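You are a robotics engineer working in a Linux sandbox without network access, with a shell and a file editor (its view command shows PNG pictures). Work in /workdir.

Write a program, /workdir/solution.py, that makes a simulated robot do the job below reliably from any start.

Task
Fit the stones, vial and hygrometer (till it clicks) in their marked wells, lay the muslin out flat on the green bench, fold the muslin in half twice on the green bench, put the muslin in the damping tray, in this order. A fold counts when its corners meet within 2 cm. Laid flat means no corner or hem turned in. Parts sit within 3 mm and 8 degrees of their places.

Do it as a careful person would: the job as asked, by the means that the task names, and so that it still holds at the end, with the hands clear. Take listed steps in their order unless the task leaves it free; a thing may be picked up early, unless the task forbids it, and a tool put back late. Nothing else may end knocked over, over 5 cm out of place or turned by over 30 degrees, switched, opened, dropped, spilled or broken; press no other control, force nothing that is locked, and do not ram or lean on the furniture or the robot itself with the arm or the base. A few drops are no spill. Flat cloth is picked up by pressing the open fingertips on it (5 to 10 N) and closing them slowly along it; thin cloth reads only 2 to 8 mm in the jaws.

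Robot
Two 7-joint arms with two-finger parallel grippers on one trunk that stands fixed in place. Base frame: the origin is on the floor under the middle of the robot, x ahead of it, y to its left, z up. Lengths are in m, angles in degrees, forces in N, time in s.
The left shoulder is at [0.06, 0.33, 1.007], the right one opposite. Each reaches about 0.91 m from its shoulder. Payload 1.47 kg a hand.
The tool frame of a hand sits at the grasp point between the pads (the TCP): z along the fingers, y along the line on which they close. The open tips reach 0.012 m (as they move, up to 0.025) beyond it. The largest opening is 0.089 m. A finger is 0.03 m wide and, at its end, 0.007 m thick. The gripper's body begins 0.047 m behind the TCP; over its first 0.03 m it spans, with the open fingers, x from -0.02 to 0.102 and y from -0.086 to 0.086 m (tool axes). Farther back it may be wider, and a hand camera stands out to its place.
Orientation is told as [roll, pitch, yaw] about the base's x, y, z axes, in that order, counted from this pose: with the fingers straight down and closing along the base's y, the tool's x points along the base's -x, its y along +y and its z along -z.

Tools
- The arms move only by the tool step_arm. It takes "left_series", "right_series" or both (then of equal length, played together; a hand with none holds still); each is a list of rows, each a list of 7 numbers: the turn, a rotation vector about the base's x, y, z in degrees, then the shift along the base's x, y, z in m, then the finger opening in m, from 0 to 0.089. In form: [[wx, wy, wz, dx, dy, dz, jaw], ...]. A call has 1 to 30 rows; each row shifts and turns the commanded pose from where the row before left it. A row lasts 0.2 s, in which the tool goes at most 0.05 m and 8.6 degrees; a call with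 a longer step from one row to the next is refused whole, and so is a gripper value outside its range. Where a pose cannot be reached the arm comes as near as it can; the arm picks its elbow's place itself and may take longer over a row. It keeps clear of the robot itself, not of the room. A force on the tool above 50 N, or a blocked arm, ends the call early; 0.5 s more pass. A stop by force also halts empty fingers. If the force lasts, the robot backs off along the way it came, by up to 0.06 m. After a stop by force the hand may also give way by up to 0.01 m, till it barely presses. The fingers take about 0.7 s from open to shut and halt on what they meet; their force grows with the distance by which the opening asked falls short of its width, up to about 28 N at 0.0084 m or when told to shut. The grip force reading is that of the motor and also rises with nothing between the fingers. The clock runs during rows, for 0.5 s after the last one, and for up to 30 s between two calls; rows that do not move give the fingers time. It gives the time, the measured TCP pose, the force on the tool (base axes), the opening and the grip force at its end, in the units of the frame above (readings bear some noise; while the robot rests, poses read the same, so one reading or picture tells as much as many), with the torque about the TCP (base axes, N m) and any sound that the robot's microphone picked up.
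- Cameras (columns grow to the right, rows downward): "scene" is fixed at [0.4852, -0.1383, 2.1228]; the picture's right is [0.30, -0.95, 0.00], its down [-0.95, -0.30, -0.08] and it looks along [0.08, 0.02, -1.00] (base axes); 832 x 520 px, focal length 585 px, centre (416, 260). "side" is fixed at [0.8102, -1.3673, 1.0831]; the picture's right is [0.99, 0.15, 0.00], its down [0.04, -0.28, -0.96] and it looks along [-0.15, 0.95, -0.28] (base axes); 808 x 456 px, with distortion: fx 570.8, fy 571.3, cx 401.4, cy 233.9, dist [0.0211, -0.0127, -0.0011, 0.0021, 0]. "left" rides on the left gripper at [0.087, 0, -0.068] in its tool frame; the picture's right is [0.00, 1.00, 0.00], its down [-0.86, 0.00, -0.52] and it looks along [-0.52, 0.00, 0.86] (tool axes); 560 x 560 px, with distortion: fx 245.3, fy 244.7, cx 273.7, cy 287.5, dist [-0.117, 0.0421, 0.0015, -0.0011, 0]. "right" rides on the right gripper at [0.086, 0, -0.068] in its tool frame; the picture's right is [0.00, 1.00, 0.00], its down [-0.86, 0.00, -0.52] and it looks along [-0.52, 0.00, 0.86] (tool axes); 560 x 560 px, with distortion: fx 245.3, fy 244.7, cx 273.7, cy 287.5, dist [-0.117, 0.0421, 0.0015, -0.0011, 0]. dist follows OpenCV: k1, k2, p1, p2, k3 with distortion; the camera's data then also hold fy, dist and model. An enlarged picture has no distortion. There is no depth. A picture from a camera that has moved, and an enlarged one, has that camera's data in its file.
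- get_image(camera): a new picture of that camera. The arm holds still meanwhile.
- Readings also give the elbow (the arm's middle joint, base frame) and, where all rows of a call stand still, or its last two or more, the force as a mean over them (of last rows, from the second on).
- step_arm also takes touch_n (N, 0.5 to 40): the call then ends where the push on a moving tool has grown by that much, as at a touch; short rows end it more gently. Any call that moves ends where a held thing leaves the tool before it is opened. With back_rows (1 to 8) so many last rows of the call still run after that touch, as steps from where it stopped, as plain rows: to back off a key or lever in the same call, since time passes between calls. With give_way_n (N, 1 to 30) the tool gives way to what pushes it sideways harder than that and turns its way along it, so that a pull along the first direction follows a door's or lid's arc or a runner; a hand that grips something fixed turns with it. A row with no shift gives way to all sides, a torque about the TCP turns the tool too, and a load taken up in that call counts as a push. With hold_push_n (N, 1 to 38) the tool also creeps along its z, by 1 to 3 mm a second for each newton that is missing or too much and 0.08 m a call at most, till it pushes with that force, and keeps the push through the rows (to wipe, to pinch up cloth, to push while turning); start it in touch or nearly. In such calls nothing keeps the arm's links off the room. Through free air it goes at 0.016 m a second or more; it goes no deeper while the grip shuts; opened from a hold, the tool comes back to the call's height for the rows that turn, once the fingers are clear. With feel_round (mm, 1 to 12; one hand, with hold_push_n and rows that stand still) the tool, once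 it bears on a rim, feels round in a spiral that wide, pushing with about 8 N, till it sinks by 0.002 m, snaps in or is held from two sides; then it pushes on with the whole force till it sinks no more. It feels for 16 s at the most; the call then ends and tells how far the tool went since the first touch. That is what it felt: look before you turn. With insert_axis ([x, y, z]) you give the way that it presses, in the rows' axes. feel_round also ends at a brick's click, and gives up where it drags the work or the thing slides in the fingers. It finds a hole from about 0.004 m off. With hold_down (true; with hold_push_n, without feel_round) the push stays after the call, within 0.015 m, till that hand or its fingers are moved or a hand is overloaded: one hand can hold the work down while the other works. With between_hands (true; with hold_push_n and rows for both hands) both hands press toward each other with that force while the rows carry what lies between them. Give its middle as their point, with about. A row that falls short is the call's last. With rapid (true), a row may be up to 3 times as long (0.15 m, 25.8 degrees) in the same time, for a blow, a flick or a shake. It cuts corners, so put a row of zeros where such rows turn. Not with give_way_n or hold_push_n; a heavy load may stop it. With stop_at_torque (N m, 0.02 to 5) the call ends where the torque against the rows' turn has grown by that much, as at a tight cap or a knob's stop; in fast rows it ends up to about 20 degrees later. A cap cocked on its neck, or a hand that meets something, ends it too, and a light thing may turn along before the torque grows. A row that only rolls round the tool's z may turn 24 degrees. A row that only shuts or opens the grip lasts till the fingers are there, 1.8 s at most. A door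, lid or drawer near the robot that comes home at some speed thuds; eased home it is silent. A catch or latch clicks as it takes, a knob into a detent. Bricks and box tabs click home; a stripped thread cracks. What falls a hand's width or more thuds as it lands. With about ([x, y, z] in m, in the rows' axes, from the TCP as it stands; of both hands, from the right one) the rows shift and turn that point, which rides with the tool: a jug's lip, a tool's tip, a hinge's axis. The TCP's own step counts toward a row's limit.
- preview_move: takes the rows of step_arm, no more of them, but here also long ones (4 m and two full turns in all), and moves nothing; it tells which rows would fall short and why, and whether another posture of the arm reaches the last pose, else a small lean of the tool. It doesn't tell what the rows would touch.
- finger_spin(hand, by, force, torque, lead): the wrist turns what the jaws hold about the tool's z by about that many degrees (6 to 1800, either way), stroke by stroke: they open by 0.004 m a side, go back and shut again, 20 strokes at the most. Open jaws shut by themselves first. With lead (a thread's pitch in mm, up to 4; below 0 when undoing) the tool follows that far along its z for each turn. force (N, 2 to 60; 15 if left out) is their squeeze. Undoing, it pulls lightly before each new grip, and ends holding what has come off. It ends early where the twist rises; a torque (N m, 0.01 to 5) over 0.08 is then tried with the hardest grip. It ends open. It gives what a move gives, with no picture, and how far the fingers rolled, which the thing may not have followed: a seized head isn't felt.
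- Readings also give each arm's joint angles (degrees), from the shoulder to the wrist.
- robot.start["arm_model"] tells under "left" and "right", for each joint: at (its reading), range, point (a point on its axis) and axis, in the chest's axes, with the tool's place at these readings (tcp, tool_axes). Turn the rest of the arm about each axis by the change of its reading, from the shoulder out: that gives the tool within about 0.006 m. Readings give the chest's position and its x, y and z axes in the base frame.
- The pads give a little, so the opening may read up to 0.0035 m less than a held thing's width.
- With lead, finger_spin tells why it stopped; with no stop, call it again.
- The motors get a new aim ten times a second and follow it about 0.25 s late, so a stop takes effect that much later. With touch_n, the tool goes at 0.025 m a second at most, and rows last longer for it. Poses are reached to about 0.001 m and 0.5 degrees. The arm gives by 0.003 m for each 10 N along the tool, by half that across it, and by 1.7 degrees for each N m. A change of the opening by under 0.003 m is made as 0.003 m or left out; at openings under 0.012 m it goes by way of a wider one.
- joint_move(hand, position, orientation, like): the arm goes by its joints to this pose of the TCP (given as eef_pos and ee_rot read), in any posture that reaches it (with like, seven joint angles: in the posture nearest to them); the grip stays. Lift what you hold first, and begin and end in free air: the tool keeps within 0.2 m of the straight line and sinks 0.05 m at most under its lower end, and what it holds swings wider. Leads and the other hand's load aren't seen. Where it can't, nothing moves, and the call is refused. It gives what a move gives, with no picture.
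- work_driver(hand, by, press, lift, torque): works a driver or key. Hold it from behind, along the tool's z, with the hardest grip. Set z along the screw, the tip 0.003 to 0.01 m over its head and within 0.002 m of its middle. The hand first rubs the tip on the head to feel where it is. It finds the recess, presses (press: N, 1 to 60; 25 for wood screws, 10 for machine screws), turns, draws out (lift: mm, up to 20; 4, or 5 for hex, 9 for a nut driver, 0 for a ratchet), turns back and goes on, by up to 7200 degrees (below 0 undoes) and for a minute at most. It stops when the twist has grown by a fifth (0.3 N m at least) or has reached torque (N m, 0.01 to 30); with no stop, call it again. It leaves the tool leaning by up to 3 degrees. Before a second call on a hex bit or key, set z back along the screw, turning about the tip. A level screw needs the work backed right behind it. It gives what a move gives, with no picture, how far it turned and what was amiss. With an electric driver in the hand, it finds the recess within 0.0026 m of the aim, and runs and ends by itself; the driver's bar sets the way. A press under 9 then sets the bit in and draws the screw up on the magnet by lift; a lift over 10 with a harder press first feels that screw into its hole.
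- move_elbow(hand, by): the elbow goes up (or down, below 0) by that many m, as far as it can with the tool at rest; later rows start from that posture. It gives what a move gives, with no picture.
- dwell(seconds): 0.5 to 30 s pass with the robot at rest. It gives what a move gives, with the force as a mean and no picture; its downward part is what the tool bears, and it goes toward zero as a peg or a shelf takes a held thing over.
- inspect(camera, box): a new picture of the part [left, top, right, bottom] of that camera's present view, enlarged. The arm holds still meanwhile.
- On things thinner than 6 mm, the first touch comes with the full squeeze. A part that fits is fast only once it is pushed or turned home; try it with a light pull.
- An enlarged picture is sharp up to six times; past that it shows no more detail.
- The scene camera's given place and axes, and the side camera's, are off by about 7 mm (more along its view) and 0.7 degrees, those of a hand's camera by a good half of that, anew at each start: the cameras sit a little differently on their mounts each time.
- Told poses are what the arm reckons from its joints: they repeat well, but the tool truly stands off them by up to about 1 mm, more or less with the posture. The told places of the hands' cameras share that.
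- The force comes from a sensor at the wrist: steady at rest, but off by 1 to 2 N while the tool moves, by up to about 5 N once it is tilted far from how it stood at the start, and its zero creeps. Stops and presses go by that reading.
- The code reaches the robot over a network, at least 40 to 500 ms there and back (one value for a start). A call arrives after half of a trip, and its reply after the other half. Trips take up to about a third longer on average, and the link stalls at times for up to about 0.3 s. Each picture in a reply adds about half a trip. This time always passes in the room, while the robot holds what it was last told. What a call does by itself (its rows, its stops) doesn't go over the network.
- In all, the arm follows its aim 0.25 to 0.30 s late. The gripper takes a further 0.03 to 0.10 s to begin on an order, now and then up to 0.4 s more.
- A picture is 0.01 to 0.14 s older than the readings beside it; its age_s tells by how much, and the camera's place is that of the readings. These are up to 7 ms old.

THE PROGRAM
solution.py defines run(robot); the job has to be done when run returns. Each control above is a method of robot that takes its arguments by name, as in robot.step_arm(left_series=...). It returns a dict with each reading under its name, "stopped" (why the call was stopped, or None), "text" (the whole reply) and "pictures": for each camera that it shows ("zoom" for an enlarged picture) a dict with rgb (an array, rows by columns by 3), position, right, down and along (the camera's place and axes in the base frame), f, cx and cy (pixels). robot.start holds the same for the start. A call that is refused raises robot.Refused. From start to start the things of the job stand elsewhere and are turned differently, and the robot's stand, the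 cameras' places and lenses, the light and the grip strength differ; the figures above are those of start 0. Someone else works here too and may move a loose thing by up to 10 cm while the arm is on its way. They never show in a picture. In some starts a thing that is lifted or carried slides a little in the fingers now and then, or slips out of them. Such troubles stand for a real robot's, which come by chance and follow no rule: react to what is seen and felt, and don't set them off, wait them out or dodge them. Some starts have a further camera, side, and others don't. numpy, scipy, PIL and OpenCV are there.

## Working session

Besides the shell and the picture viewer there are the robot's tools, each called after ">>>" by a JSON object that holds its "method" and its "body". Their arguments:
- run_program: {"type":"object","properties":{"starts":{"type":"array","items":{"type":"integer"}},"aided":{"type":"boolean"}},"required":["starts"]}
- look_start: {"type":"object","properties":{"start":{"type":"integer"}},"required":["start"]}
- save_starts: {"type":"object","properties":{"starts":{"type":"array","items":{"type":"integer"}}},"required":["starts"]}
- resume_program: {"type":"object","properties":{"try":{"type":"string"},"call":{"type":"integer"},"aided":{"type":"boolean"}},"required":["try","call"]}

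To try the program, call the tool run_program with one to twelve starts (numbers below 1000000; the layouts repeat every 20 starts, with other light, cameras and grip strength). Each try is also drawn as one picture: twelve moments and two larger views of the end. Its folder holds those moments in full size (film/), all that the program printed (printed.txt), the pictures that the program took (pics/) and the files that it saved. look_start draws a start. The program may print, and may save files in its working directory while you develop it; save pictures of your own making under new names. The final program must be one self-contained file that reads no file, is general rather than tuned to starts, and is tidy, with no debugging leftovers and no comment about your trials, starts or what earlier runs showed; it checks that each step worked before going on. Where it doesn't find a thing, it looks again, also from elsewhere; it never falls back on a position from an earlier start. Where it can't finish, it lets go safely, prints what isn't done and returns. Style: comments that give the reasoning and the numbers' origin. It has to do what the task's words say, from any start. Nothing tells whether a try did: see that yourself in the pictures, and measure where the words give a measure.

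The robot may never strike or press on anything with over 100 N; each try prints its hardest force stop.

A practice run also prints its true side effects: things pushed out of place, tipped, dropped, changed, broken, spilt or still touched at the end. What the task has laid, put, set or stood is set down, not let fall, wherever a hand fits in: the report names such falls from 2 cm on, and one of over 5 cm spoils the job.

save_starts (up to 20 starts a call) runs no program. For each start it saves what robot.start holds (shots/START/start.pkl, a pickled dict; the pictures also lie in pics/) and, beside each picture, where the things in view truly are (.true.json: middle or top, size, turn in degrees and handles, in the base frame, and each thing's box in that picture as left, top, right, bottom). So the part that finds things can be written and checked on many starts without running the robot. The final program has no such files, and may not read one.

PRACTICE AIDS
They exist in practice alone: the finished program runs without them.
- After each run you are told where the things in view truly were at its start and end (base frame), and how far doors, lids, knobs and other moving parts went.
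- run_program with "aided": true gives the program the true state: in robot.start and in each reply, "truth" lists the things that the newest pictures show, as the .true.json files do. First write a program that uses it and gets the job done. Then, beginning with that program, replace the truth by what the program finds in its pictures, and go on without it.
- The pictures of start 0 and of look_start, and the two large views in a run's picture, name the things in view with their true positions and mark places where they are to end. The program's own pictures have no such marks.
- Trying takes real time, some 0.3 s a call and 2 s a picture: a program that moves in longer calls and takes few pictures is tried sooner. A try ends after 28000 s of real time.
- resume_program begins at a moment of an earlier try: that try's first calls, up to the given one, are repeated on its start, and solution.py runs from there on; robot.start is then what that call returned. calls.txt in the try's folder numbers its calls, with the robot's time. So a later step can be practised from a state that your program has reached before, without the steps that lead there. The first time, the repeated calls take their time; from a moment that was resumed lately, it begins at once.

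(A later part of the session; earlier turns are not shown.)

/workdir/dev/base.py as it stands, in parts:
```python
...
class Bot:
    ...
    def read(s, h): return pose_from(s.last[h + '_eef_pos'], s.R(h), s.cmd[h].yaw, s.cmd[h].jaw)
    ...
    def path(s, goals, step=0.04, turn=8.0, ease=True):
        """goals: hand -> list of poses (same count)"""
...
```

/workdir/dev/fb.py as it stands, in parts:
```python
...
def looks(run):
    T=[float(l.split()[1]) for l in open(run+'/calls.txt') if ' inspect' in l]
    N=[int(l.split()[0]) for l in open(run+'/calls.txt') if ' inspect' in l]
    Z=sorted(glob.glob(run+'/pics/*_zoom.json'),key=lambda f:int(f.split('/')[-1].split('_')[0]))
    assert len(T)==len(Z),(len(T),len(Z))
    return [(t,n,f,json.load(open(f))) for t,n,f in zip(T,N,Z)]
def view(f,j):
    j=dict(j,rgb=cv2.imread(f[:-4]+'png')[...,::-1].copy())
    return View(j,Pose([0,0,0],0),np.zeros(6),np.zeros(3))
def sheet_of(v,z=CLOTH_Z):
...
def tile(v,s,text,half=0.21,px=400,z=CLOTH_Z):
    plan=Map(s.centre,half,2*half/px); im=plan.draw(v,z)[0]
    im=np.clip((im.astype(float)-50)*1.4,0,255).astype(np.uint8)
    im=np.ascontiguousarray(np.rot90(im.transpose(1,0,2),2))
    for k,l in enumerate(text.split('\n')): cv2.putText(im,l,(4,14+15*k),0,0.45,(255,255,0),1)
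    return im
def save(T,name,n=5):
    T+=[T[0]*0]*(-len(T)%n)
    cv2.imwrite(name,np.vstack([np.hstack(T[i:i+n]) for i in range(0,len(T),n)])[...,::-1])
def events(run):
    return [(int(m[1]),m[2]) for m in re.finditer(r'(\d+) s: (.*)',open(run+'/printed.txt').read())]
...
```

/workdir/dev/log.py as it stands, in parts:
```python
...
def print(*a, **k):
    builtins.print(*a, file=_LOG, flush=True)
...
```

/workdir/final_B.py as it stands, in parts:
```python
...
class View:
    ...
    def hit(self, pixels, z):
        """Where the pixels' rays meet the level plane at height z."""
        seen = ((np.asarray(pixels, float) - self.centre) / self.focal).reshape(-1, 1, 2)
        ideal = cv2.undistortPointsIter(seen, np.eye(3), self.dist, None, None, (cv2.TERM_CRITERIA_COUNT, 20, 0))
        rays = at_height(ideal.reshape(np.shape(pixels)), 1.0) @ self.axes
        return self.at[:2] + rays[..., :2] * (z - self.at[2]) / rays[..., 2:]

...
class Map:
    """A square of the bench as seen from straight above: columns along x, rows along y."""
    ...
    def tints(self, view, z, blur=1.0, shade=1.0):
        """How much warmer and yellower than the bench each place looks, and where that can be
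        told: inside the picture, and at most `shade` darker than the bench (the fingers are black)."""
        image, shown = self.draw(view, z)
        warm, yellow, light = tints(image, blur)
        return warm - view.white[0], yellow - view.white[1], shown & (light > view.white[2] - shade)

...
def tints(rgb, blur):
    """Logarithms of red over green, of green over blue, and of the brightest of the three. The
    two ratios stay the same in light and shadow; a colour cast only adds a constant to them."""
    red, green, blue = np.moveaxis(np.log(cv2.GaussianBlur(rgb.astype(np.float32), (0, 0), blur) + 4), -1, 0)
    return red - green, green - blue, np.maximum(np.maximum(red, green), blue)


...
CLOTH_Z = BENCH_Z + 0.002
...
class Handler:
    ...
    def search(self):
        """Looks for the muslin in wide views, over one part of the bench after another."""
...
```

View /workdir/v/f1.png

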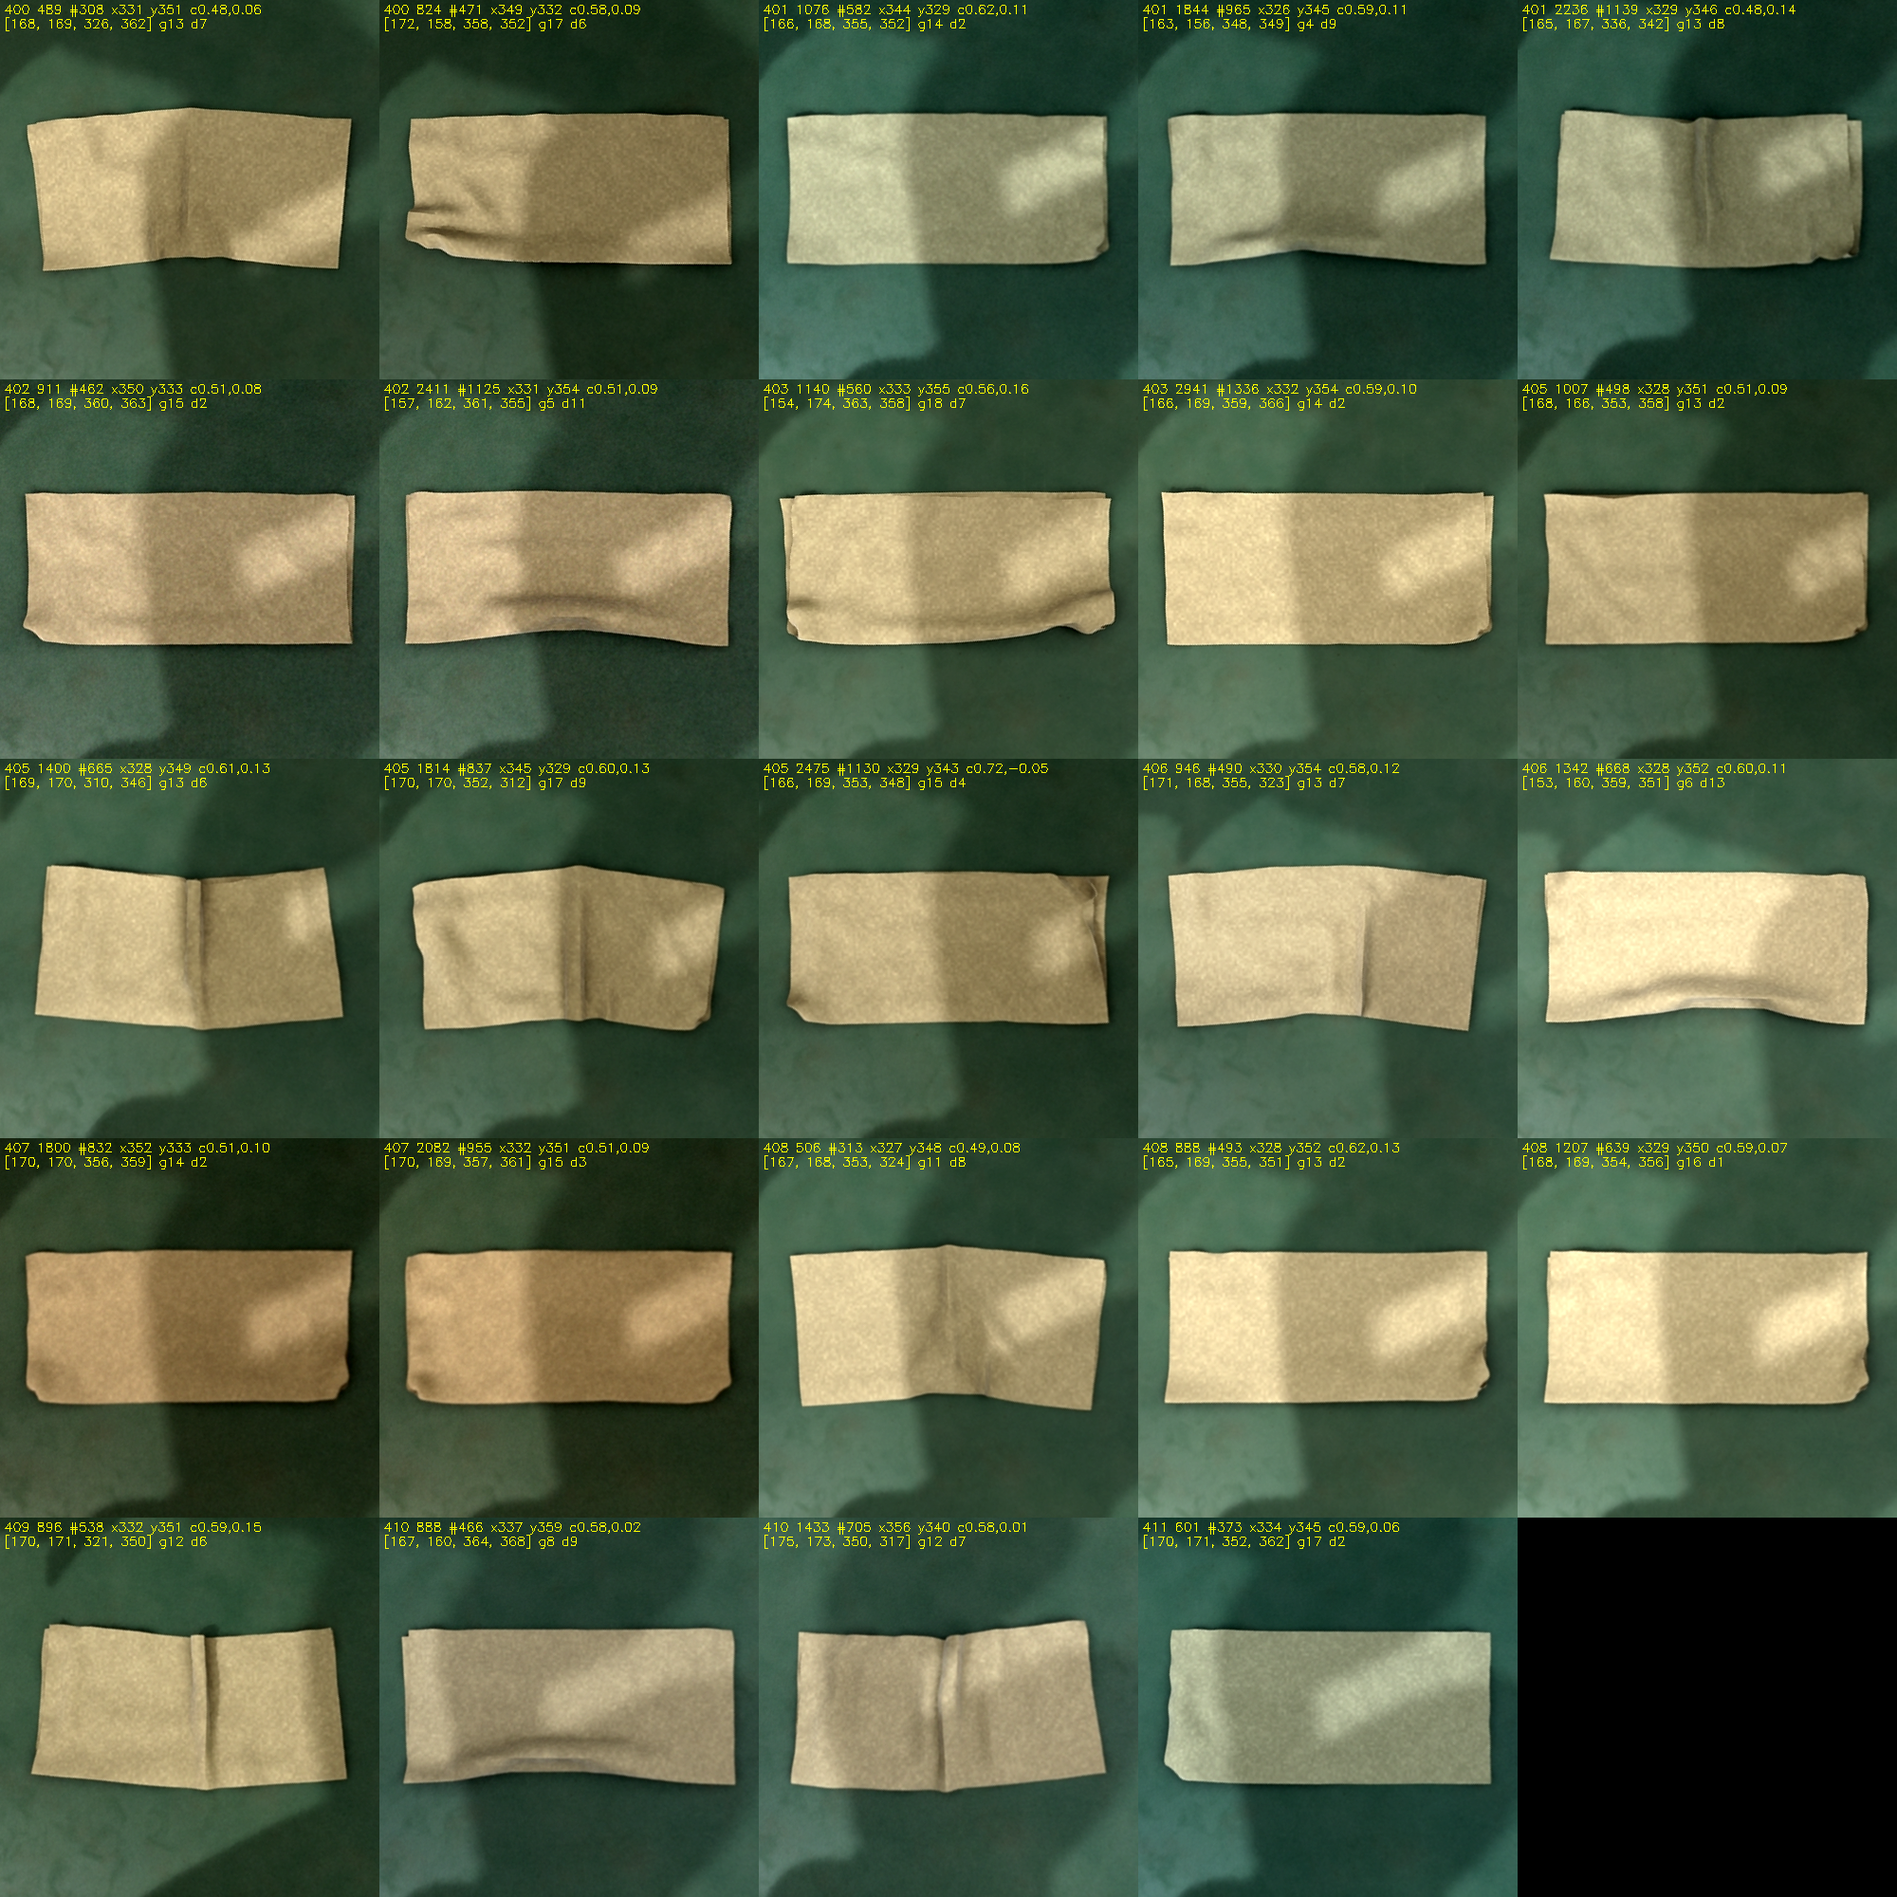

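View /workdir/v/f2.png

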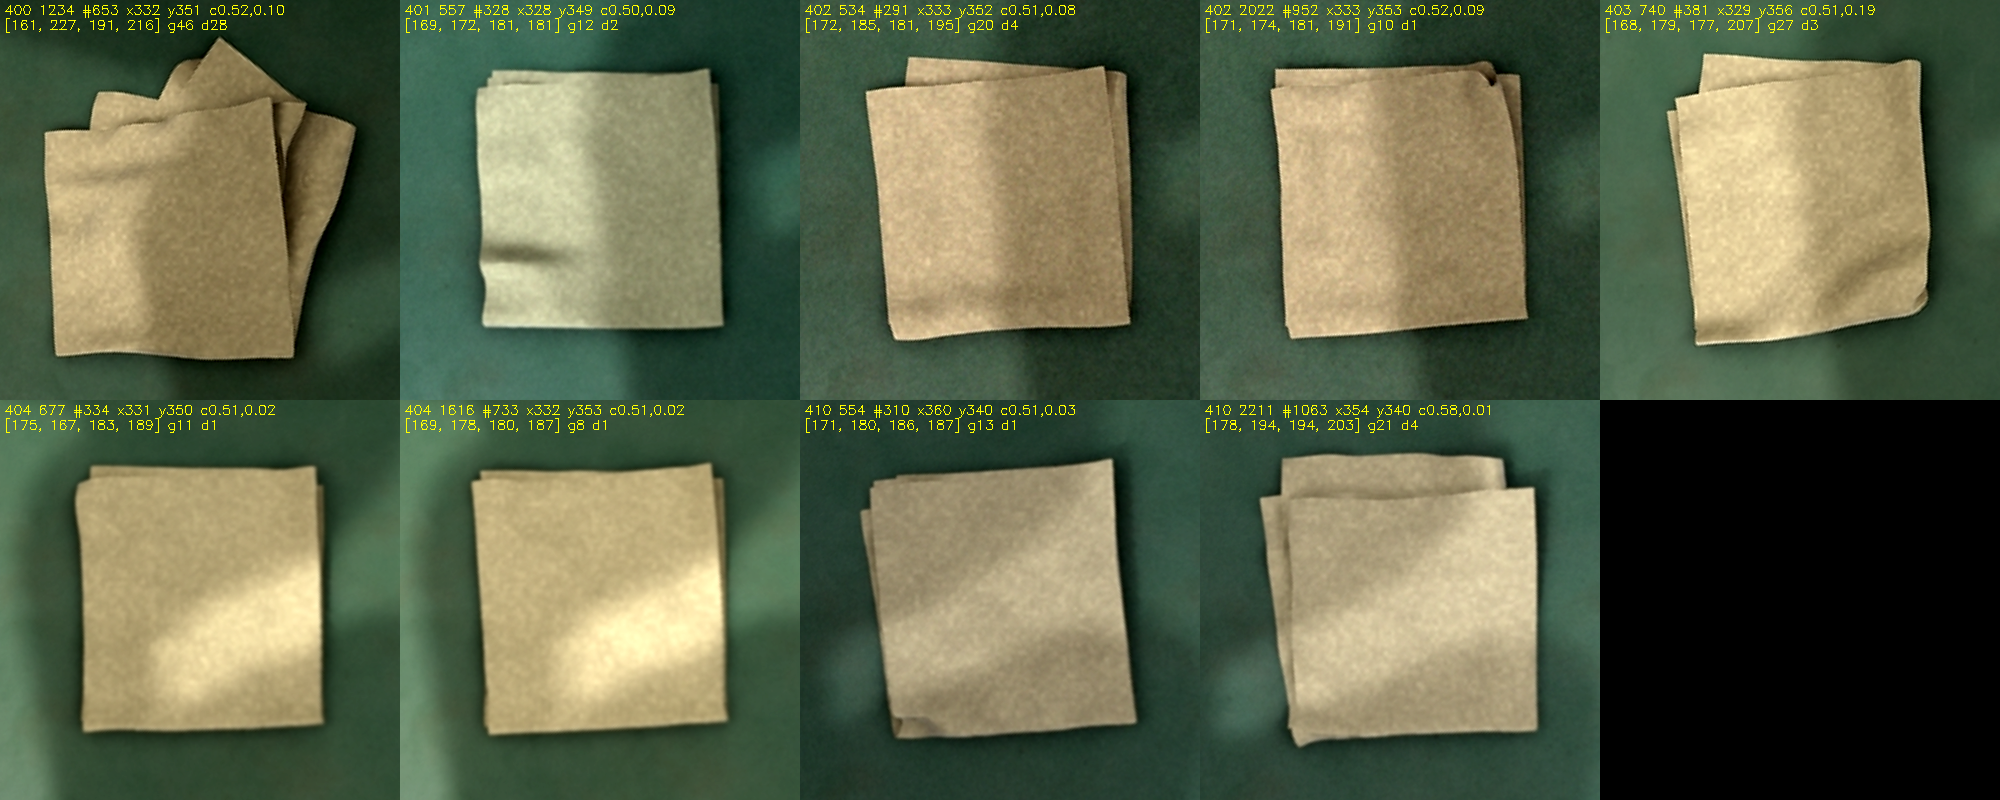

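```bash
cd /workdir; diff src_bak8/j_fold.py src/j_fold.py; diff src_bak8/h_cloth.py src/h_cloth.py; diff src_bak8/i_flatten.py src/i_flatten.py; diff <(grep -v '#DEV$' runs/055_start364/solution.py) final_B.py | grep -v '^[<>] *$' | wc -l; python dev/layers.py '055*' | cut -c1-220
```

```text
49c49,50
<         """Pinches the middles of the side hems. Returns the length that will hang, or None."""
---
>         """Pinches the ends of the long middle line. That gives the narrower strip, across which the
>         second fold's ridge reaches. Returns the length that will hang, or None."""
50a52,53
>         if length(far - near) > length(left - right):
>             left, right = far, near
52c55
<         # The far half ends on top, and the second fold draws it out by 4 mm against the other.
---
>         # The half that ends on top is made 4 mm shorter, for the second fold draws it out that far.
56,57c59,60
<         if self.handler.arrange(pinches) and self.handler.pinch(pinches, sheet):
<             return length(far - near) / 2
---
>         if self.handler.arrange(pinches, passing=0.06) and self.handler.pinch(pinches, sheet):
>             return SIDES[0] / 2
77c80
<         if not handler.pinch([first], strip, (0.0017, TWO_LAYERS[1]), half=0.12, lift=0.018):
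---
>         if not handler.pinch([first], strip, (0.0015, TWO_LAYERS[1]), half=0.12, lift=0.018):
92c95
<     def halved(self, sheet, size, shrunk=0.01, grown=0.016):
---
>     def halved(self, sheet, size, shrunk=0.01, uneven=0.013):
96c99
<         excess = sheet.size.T - np.sort(size)
---
>         excess = sheet.size.T - size
98c101
<         return -shrunk < excess.min() and max(excess.max(), sheet.gaps.max(), 2 * sheet.dent) < grown
---
>         return -shrunk < excess.min() and max(excess.max() - 0.003, sheet.gaps.max(), 2 * sheet.dent) < uneven
114,115d116
<         near, right, far, left = middles_of(sheet)
<         depth, width = SIDES if length(left - right) > length(far - near) else SIDES[::-1]
119c120
<         if strip is None or not self.halved(strip, [depth / 2, width]):
---
>         if strip is None or not self.halved(strip, SIDES / [2, 1]):
123,124c124,125
<         # Here the outer layers are already 1 cm short for going round the inner ones, so less is allowed.
<         return packet if packet is not None and self.halved(packet, SIDES / 2, grown=0.013) else None
---
>         # The outer layers are 8 mm short for going round the inner ones, so less is allowed here.
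>         return packet if packet is not None and self.halved(packet, SIDES / 2, uneven=0.01) else None
128,129c128,130
<     def arrange(self, pinches):
<         """Chooses the yaws. Returns whether the hands reach and keep clear of the tray and each other."""
---
>     def arrange(self, pinches, passing=0.12):
>         """Chooses the yaws. Returns whether the hands reach and keep clear of the tray and each other.
>         Seen from above, the two arms' lines have to stay `passing` apart."""
143c144
<         if abs(turn) > 105 or apart(*(np.array([SHOULDER[p.hand][:2], p.pleat]) for p in pinches)) < 0.12:
---
>         if abs(turn) > 105 or apart(*(np.array([SHOULDER[p.hand][:2], p.pleat]) for p in pinches)) < passing:
5c5
< PATIENCE = 5400                 # seconds, after which the muslin is given up
---
> PATIENCE = 3000                 # seconds, after which the muslin is given up
37a38
>         self.quartered = 0
272c273,274
<         """A folded muslin opens only if it is lifted by a true corner; these lie toward `tail`."""
---
>         """A folded muslin opens only if it is lifted by a true corner; these lie toward `tail`.
>         One that is still open is laid anew, which brings it back into easy reach."""
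275c277
<         if sheet.open < 0.6:
---
>         if sheet.open < 0.8 or not self.lay_by_hem(sheet, mends=0):
183
055_start364 13 strip top-bottom dx L,R / outward L,R [15, 1, -11, 10]     z [1, 1, 1, 3]         flat far,near width [330, 334]           z [1, 6, 1, 2]        
055_start364 20 strip top-bottom dx L,R / outward L,R [7, -1, -6, 2]       z [2, 1, 1, 7]         flat far,near width [333, 333]           z [1, 4, 6, 4]        
            packet bo bi ti to  x [-24, -1, 1, -10]    y [15, 2, -2, 10]      z [1, 1, 1, 7]         spread 30
055_start365 11 strip top-bottom dx L,R / outward L,R [1, 2, -4, -5]       z [8, 1, 1, 1]         flat far,near width [338, 355]           z [6, 1, 1, 1]        
055_start365 34 strip top-bottom dx L,R / outward L,R [3, 1, 4, -7]        z [10, 1, 1, 3]        flat far,near width [352, 351]           z [3, 8, 5, 1]        
            packet bo bi ti to  x [-9, -1, 1, -7]      y [5, -5, 5, 6]        z [1, 7, 5, 9]         spread 14
055_start366 19 strip top-bottom dx L,R / outward L,R [2, -1, 2, -4]       z [6, 1, 1, 2]         flat far,near width [351, 353]           z [2, 5, 1, 1]        
            packet bo bi ti to  x [-12, -1, 1, -4]     y [7, -2, 2, 1]        z [1, 3, 5, 6]         spread 15
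055_start367 7 strip top-bottom dx L,R / outward L,R [-1, 1, 3, -4]       z [11, 1, 1, 1]        flat far,near width [353, 353]           z [7, 3, 2, 1]        
            packet bo bi ti to  x [-5, 0, 0, -3]       y [0, -4, 4, 5]        z [1, 1, 1, 3]         spread 10
055_start367 27 strip top-bottom dx L,R / outward L,R [-17, -1, -1, -2]    z [5, 1, 1, 5]         flat far,near width [336, 333]           z [1, 2, 3, 1]        
055_start368 21 strip top-bottom dx L,R / outward L,R [4, 0, -10, 1]       z [1, 1, 1, 6]         flat far,near width [319, 333]           z [1, 1, 1, 1]        
055_start369 7 strip top-bottom dx L,R / outward L,R [2, -1, 0, -6]       z [7, 1, 1, 4]         flat far,near width [345, 354]           z [1, 7, 4, 2]        
            packet bo bi ti to  x [-7, 0, 0, -6]       y [0, -2, 2, 2]        z [1, 2, 3, 6]         spread 8
055_start370 13 strip top-bottom dx L,R / outward L,R [1, 0, 7, -14]       z [10, 1, 5, 14]       flat far,near width [339, 350]           z [3, 1, 1, 11]       
            packet bo bi ti to  x [-7, 0, 0, -11]      y [4, -5, 5, 6]        z [1, 1, 7, 16]        spread 22
055_start371 26 strip top-bottom dx L,R / outward L,R [-2, -3, 5, -10]     z [10, 1, 2, 8]        flat far,near width [346, 353]           z [1, 5, 1, 6]        
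055_start372 11 strip top-bottom dx L,R / outward L,R [1, -1, 2, -5]       z [2, 1, 2, 3]         flat far,near width [351, 354]           z [1, 1, 1, 1]        
            packet bo bi ti to  x [-10, -1, 1, -4]     y [3, -2, 2, 0]        z [1, 1, 5, 5]         spread 12
055_start373 7 strip top-bottom dx L,R / outward L,R [0, -2, 4, -9]       z [5, 3, 1, 2]         flat far,near width [326, 334]           z [1, 1, 1, 1]        
055_start373 28 strip top-bottom dx L,R / outward L,R [0, 2, -27, 12]      z [13, 1, 1, 1]        flat far,near width [315, 330]           z [10, 6, 7, 1]       
055_start374 34 strip top-bottom dx L,R / outward L,R [13, -2, 6, -6]      z [9, 1, 1, 12]        flat far,near width [332, 328]           z [1, 11, 1, 8]       
055_start375 7 strip top-bottom dx L,R / outward L,R [4, 11, 13, -20]     z [2, 1, 4, 1]         flat far,near width [327, 333]           z [1, 1, 1, 1]        
055_start375 21 strip top-bottom dx L,R / outward L,R [2, 1, 4, -2]        z [6, 1, 1, 1]         flat far,near width [354, 350]           z [3, 7, 1, 1]        
            packet bo bi ti to  x [-8, 0, 0, -6]       y [3, -3, 3, 6]        z [1, 3, 3, 5]         spread 11
strip median [2, 0, 2, -5]        mad [2, 1, 3, 3]        
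packet median x [-8, 0, 0, -6]       y [3, -3, 3, 5]        sd [5, 1, 1, 3]         [4, 2, 2, 3]        
```

```bash
cd /workdir; cat > dev/fb2.py <<'E'
exec(open('dev/fb.py').read().split("if __name__")[0])
import os
T=[]
for run in sorted(glob.glob('runs/057*')):
    A=looks(run); L=[l for l in A if l[3]['position'][2]>1.18 and abs(l[3]['f']-360)<30]; E=events(run)
    for (t0,a),(t1,b) in zip(E,E[1:]):
        if 'twice' not in a: continue
        for l in [l for l in L if t0-1.5<l[0]<t1+1]:
            v=view(l[2],l[3]); z=CLOTH_Z+0.01*(l[0]>t0+2)
            class S: centre=v.hit(np.array(v.rgb.shape[1::-1])/2,z)
            plan=Map(S.centre,0.3,0.001); warm,yel,shown=plan.tints(v,z,1.2,shade=99)
            if l[0]<t0+2: S=sheet_of(v)
            else:
                m=re.search(r'',''); S.centre=np.array({'400':(.478,-.489),'403':(.368,-.463),'407':(.403,-.379),'408':(.388,-.506),'409':(.504,-.33),'411':(.336,-.434)}[run[-3:]])
            T.append(tile(v,S,'%s %d #%d %s'%(run[-3:],l[0],l[1],b[:12]),half=0.15,z=z))
    print(run[-3:],[(int(l[0]),int(os.path.getmtime(l[2]))%100000) for l in A[::len(A)//5]])
save(T,'v/f3.png',4)
E
python dev/fb2.py; ls -l --time-style=full-iso runs/05[2-6]*/calls.txt | awk '{print $7,$9}' | head -40; tail -qn1 runs/05[346]*/calls.txt; cat src/f_fit.py
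```

```text
400 [(31, 0), (380, 0), (721, 0), (1044, 0), (1394, 0), (1767, 0)]
401 [(30, 0), (712, 0), (1249, 0), (1804, 0), (2469, 0), (2990, 0)]
402 [(39, 0), (682, 0), (1249, 0), (1770, 0), (2342, 0), (2997, 0)]
403 [(40, 0), (626, 0), (1215, 0), (1816, 0), (2432, 0)]
404 [(41, 0), (683, 0), (1310, 0), (1883, 0), (2466, 0), (2991, 0)]
405 [(36, 0), (702, 0), (1262, 0), (1854, 0), (2403, 0)]
406 [(32, 0), (697, 0), (1306, 0), (1883, 0), (2410, 0)]
407 [(36, 0), (759, 0), (1375, 0), (1876, 0), (2456, 0), (3001, 0)]
408 [(35, 0), (399, 0), (704, 0), (999, 0), (1314, 0), (1635, 0)]
409 [(30, 0), (645, 0), (1179, 0), (1727, 0), (2250, 0), (2730, 0)]
410 [(37, 0), (731, 0), (1303, 0), (1860, 0), (2447, 0), (2994, 0)]
411 [(35, 0), (275, 0), (427, 0), (570, 0), (809, 0)]
00:00:00.000000000 runs/052_start361/calls.txt
00:00:00.000000000 runs/053_start361/calls.txt
00:00:00.000000000 runs/054_start361/calls.txt
00:00:00.000000000 runs/055_start364/calls.txt
00:00:00.000000000 runs/055_start365/calls.txt
00:00:00.000000000 runs/055_start366/calls.txt
00:00:00.000000000 runs/055_start367/calls.txt
00:00:00.000000000 runs/055_start368/calls.txt
00:00:00.000000000 runs/055_start369/calls.txt
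00:00:00.000000000 runs/055_start370/calls.txt
00:00:00.000000000 runs/055_start371/calls.txt
00:00:00.000000000 runs/055_start372/calls.txt
00:00:00.000000000 runs/055_start373/calls.txt
00:00:00.000000000 runs/055_start374/calls.txt
00:00:00.000000000 runs/055_start375/calls.txt
00:00:00.000000000 runs/056_start364/calls.txt
181 350.8 s inspect
164 346.0 s inspect
24 40.3 s preview_move


class Fitter:
    """Puts the parts in their wells with the right hand. The fingers close across the row of
    wells, where no neighbour is in their way. A well's floor is level with the bay's."""

    def __init__(self, place):
        self.place, self.arms, self.eyes = place, place.arms, place.eyes

    def move(self, goals, **options):
        return self.arms.go({'right': goals}, **options)

    def tell(self, tag, part):  #DEV
        print(part.name, tag, 't', self.arms.reply['time'], 'w', self.arms.width('right'))  #DEV

    def holds(self, part):
        return self.arms.width('right') > part.diameter - 0.008 > self.arms.cmd['right'].jaw

    def find(self, part, well):
        """Where the next such part stands. One in or by this well comes first; earlier wells are done."""
        for view in self.place.tray_views():
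            tray = self.place.tray
            for view in (self.eyes.zoom('right', at_height(tray.centre, BAY_Z), 0.19), view):
                found = []
                for floor in (BAY_Z, BENCH_Z):
                    for xy, misfit in part.sightings(view, tray.centre, 0.3, floor):
                        on_bench = tray.floor_at(xy) == BENCH_Z
                        if floor == BAY_Z: print('   seen', part.name, np.round(tray.frame @ (xy - tray.centre), 4), round(misfit * 1e3, 1))  #DEV
                        done = any(length(xy - tray.well(k)) < 0.012 for k in range(well))
                        near = depth_in(self.place.bench, xy) > 0 and depth_in(tray.outline(), xy) > -0.13
                        if misfit < 0.004 and on_bench == (floor == BENCH_Z) and near and not done:
                            found.append(xy)
                if found:
                    return min(found, key=lambda xy: length(xy - tray.well(well)))
        raise Failed(f'no upright {part.name} was found')

    def close_look(self, part, xy, floor, limit):
        """The part's place from an enlarged picture, if it stands within the limit of xy."""
        view = self.eyes.zoom('right', at_height(xy, floor + np.mean(part.band[1:])), 0.045)
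        seen = part.sightings(view, xy, 0.055, floor)
        print('   near', [((((s[0] - xy) @ toward(self.arms.cmd['right'].yaw + np.array([0, 90])).T) * 1e3).round(1).tolist(), round(float(s[1]) * 1e3, 1)) for s in seen][:2])  #DEV
        return next((at for at, misfit in seen if misfit < 0.004 and length(at - xy) < limit), None)

    def hover(self, part, xy, floor, well):
        jaw = part.diameter + 0.018
        yaw = self.arms.wrist_yaw('right', [xy, self.place.tray.well(well)], self.place.tray.yaw)
        pose = Pose([*xy, max(floor + part.height + 0.012 + tip_length(jaw), 0.8)], yaw, jaw=jaw)
        self.move([pose.but(z=np.clip(self.arms.cmd['right'].z, pose.z, 0.88)), pose])

    def grip(self, part, xy, floor):
        """Lowers the open fingers round the part and shuts them. Returns whether they hold it."""
        self.arms.settle('right', xy)
        pose = self.arms.cmd['right'].but(z=floor + part.grip + tip_length(part.diameter))
        if self.move(pose, step=0.005, touch_n=4):
            return False
        self.move(pose.but(jaw=part.diameter + 0.004))
        self.move(pose.but(jaw=part.diameter - 0.012), rest=1)
        self.tell('gripped', part)  #DEV
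        return self.holds(part)

    def pick(self, part, xy, well):
        """Grips the part. Returns the middle of its foot in the tool's axes, or None if it has gone."""
        arms, floor = self.arms, self.place.tray.floor_at(xy)
        self.hover(part, xy, floor, well)
        xy = self.close_look(part, xy, floor, 0.015)
        if xy is None or not self.grip(part, xy, floor):
            return None
        # The part and later the well are seen from the same side and distance, so that what is
        # left of the camera's error is the same for both.
        xy = self.close_look(part, arms.pose('right').xy, floor, 0.006)
        return None if xy is None else (at_height(xy, floor) - arms.pose('right').p) @ arms.axes('right')

    def carry(self, xy, foot):
        """Takes the part over xy, low enough that it would stay upright if it slipped."""
        over = self.arms.cmd['right'].but(z=RIM_Z + 0.008 + foot[2])
        return self.move(over, step=0.02) or self.move(over.but(xy=xy), step=0.03)

    def insert(self, part, well, foot):
        """Lowers the held part into the well. Returns whether it sank in."""
        arms, place = self.arms, self.place
        for _ in range(3):
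            target = place.tray.well(well)
            if self.carry(target, foot) or not self.holds(part):
                print('LOST', part.name)  #DEV
                return False
            self.tell('over', part)  #DEV
            place.track_tray(self.eyes.look('right'))
            if length(place.tray.well(well) - target) < 0.005:
                break
        over = STRIP_Z + 0.002 + foot[2]
        if self.move(arms.cmd['right'].but(z=over + 0.002), step=0.005, touch_n=4):
            return False
        place.tray = place.tray.fitted(self.eyes.look('right')) or place.tray
        print('   well moved', ((place.tray.well(well) - target) * 1e3).round(1))  #DEV
        # The well has 0.5 mm of play, and the aim is good to about 1 mm. Each miss makes the places
        # round it less likely. A part that is pressed hard on the rim or dragged over it tips
        # between the pads, so it is lowered slowly and lifted again for each new try.
        places = Map(place.tray.well(well), 0.003, 0.0001).places.reshape(-1, 2)
        chance = np.exp(-(length(places - place.tray.well(well)) / 0.0014) ** 2)
        for _ in range(20):
            self.move(arms.cmd['right'].but(z=over))
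            arms.settle('right', places[np.argmax(chance)], foot)
            m0, f0 = np.array(arms.reply['right_moment']), arms.force('right')  #DEV
            if not arms.touch_down('right', over - 0.005, force=2.5, step=0.0005):
                arms.touch_down('right', BAY_Z - 0.004 + foot[2], force=4, step=0.002)
            touched = arms.point('right', foot)
            F = toward(arms.cmd['right'].yaw + np.array([0, 90])).T  #DEV
            self.tell('touch %.4f %s' % (touched[2], ((touched[:2] - place.tray.well(well)) @ F * 1e3).round(1)), part)  #DEV
            print('   lever', (left_of(np.array(arms.reply['right_moment'] - m0)[:2]) @ F).round(3), (arms.force('right') - f0).round(1))  #DEV
            if not self.holds(part) or touched[2] > STRIP_Z + 0.0015:
                return False
            # A part that has slid down in the fingers meets the floor early, but still below the rim.
            if touched[2] < STRIP_Z - 0.0035:
                return True
            chance *= 1 - 0.8 * np.exp(-(length(places - touched[:2]) / 0.0008) ** 2)
        return False

    def put_back(self, part, xy, foot):
        """A part that has shifted in the fingers rights itself when it is stood in the bay again."""
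        if self.holds(part) and not self.carry(xy, foot):
            self.arms.touch_down('right', BAY_Z - 0.01 + foot[2], force=3, step=0.003)

    def let_go(self, part):
        pose = self.arms.pose('right').but(jaw=part.diameter + 0.014)
        self.move(pose, rest=2)
        self.move(pose.but(z=max(pose.z, STRIP_Z + part.height + 0.035)), step=0.02)

    def press_home(self, part, well):
        """Presses on the part with the shut fingertips; their height tells whether it is seated."""
        arms = self.arms
        seated = BAY_Z + part.height + tip_length(0)
        pose = arms.cmd['right'].but(xy=self.place.tray.well(well), z=seated + 0.02, jaw=0)
        self.move([pose.but(z=max(pose.z, arms.cmd['right'].z)), pose], rest=2)
        arms.touch_down('right', seated - 0.006, force=4, step=0.002)
        self.tell('top %.4f' % (arms.pose('right').z - seated), part)  #DEV
        home = abs(arms.pose('right').z - seated) < 0.003
        if home and part is HYGROMETER:
            for push in (18, 25, 32):
                if 'snap' not in arms.heard:
                    arms.play({'right': [arms.cmd['right']] * 6}, hold_push_n=push)
                    print('push', push, 'snap' in arms.heard)  #DEV
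            home = 'snap' in arms.heard
        self.move(pose)
        return home

    def fit(self, part, well):
        place = self.place
        for _ in range(12):
            self.arms.heard = ''
            xy = self.find(part, well)
            foot = self.pick(part, xy, well) if length(xy - place.tray.well(well)) > 0.003 else None
            if length(xy - place.tray.well(well)) <= 0.003 or foot is not None and self.insert(part, well, foot):
                self.let_go(part)
                if self.press_home(part, well):
                    return
                # It lies askew on the well's rim, and is taken out again.
                self.hover(part, place.tray.well(well), STRIP_Z, well)
                self.grip(part, place.tray.well(well), BAY_Z + 0.005)
                foot = np.array([0, 0, part.grip + tip_length(part.diameter) + 0.003])
            if foot is not None:
                self.put_back(part, place.tray.xy([0, 0.03]), foot)
            self.let_go(part)
            print('RETRY', part.name)  #DEV
        raise Failed(f'the {part.name} would not go into its well')

    def run(self):
        for well, part in enumerate((STONE, STONE, STONE, VIAL, HYGROMETER)):
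            self.fit(part, well)
```

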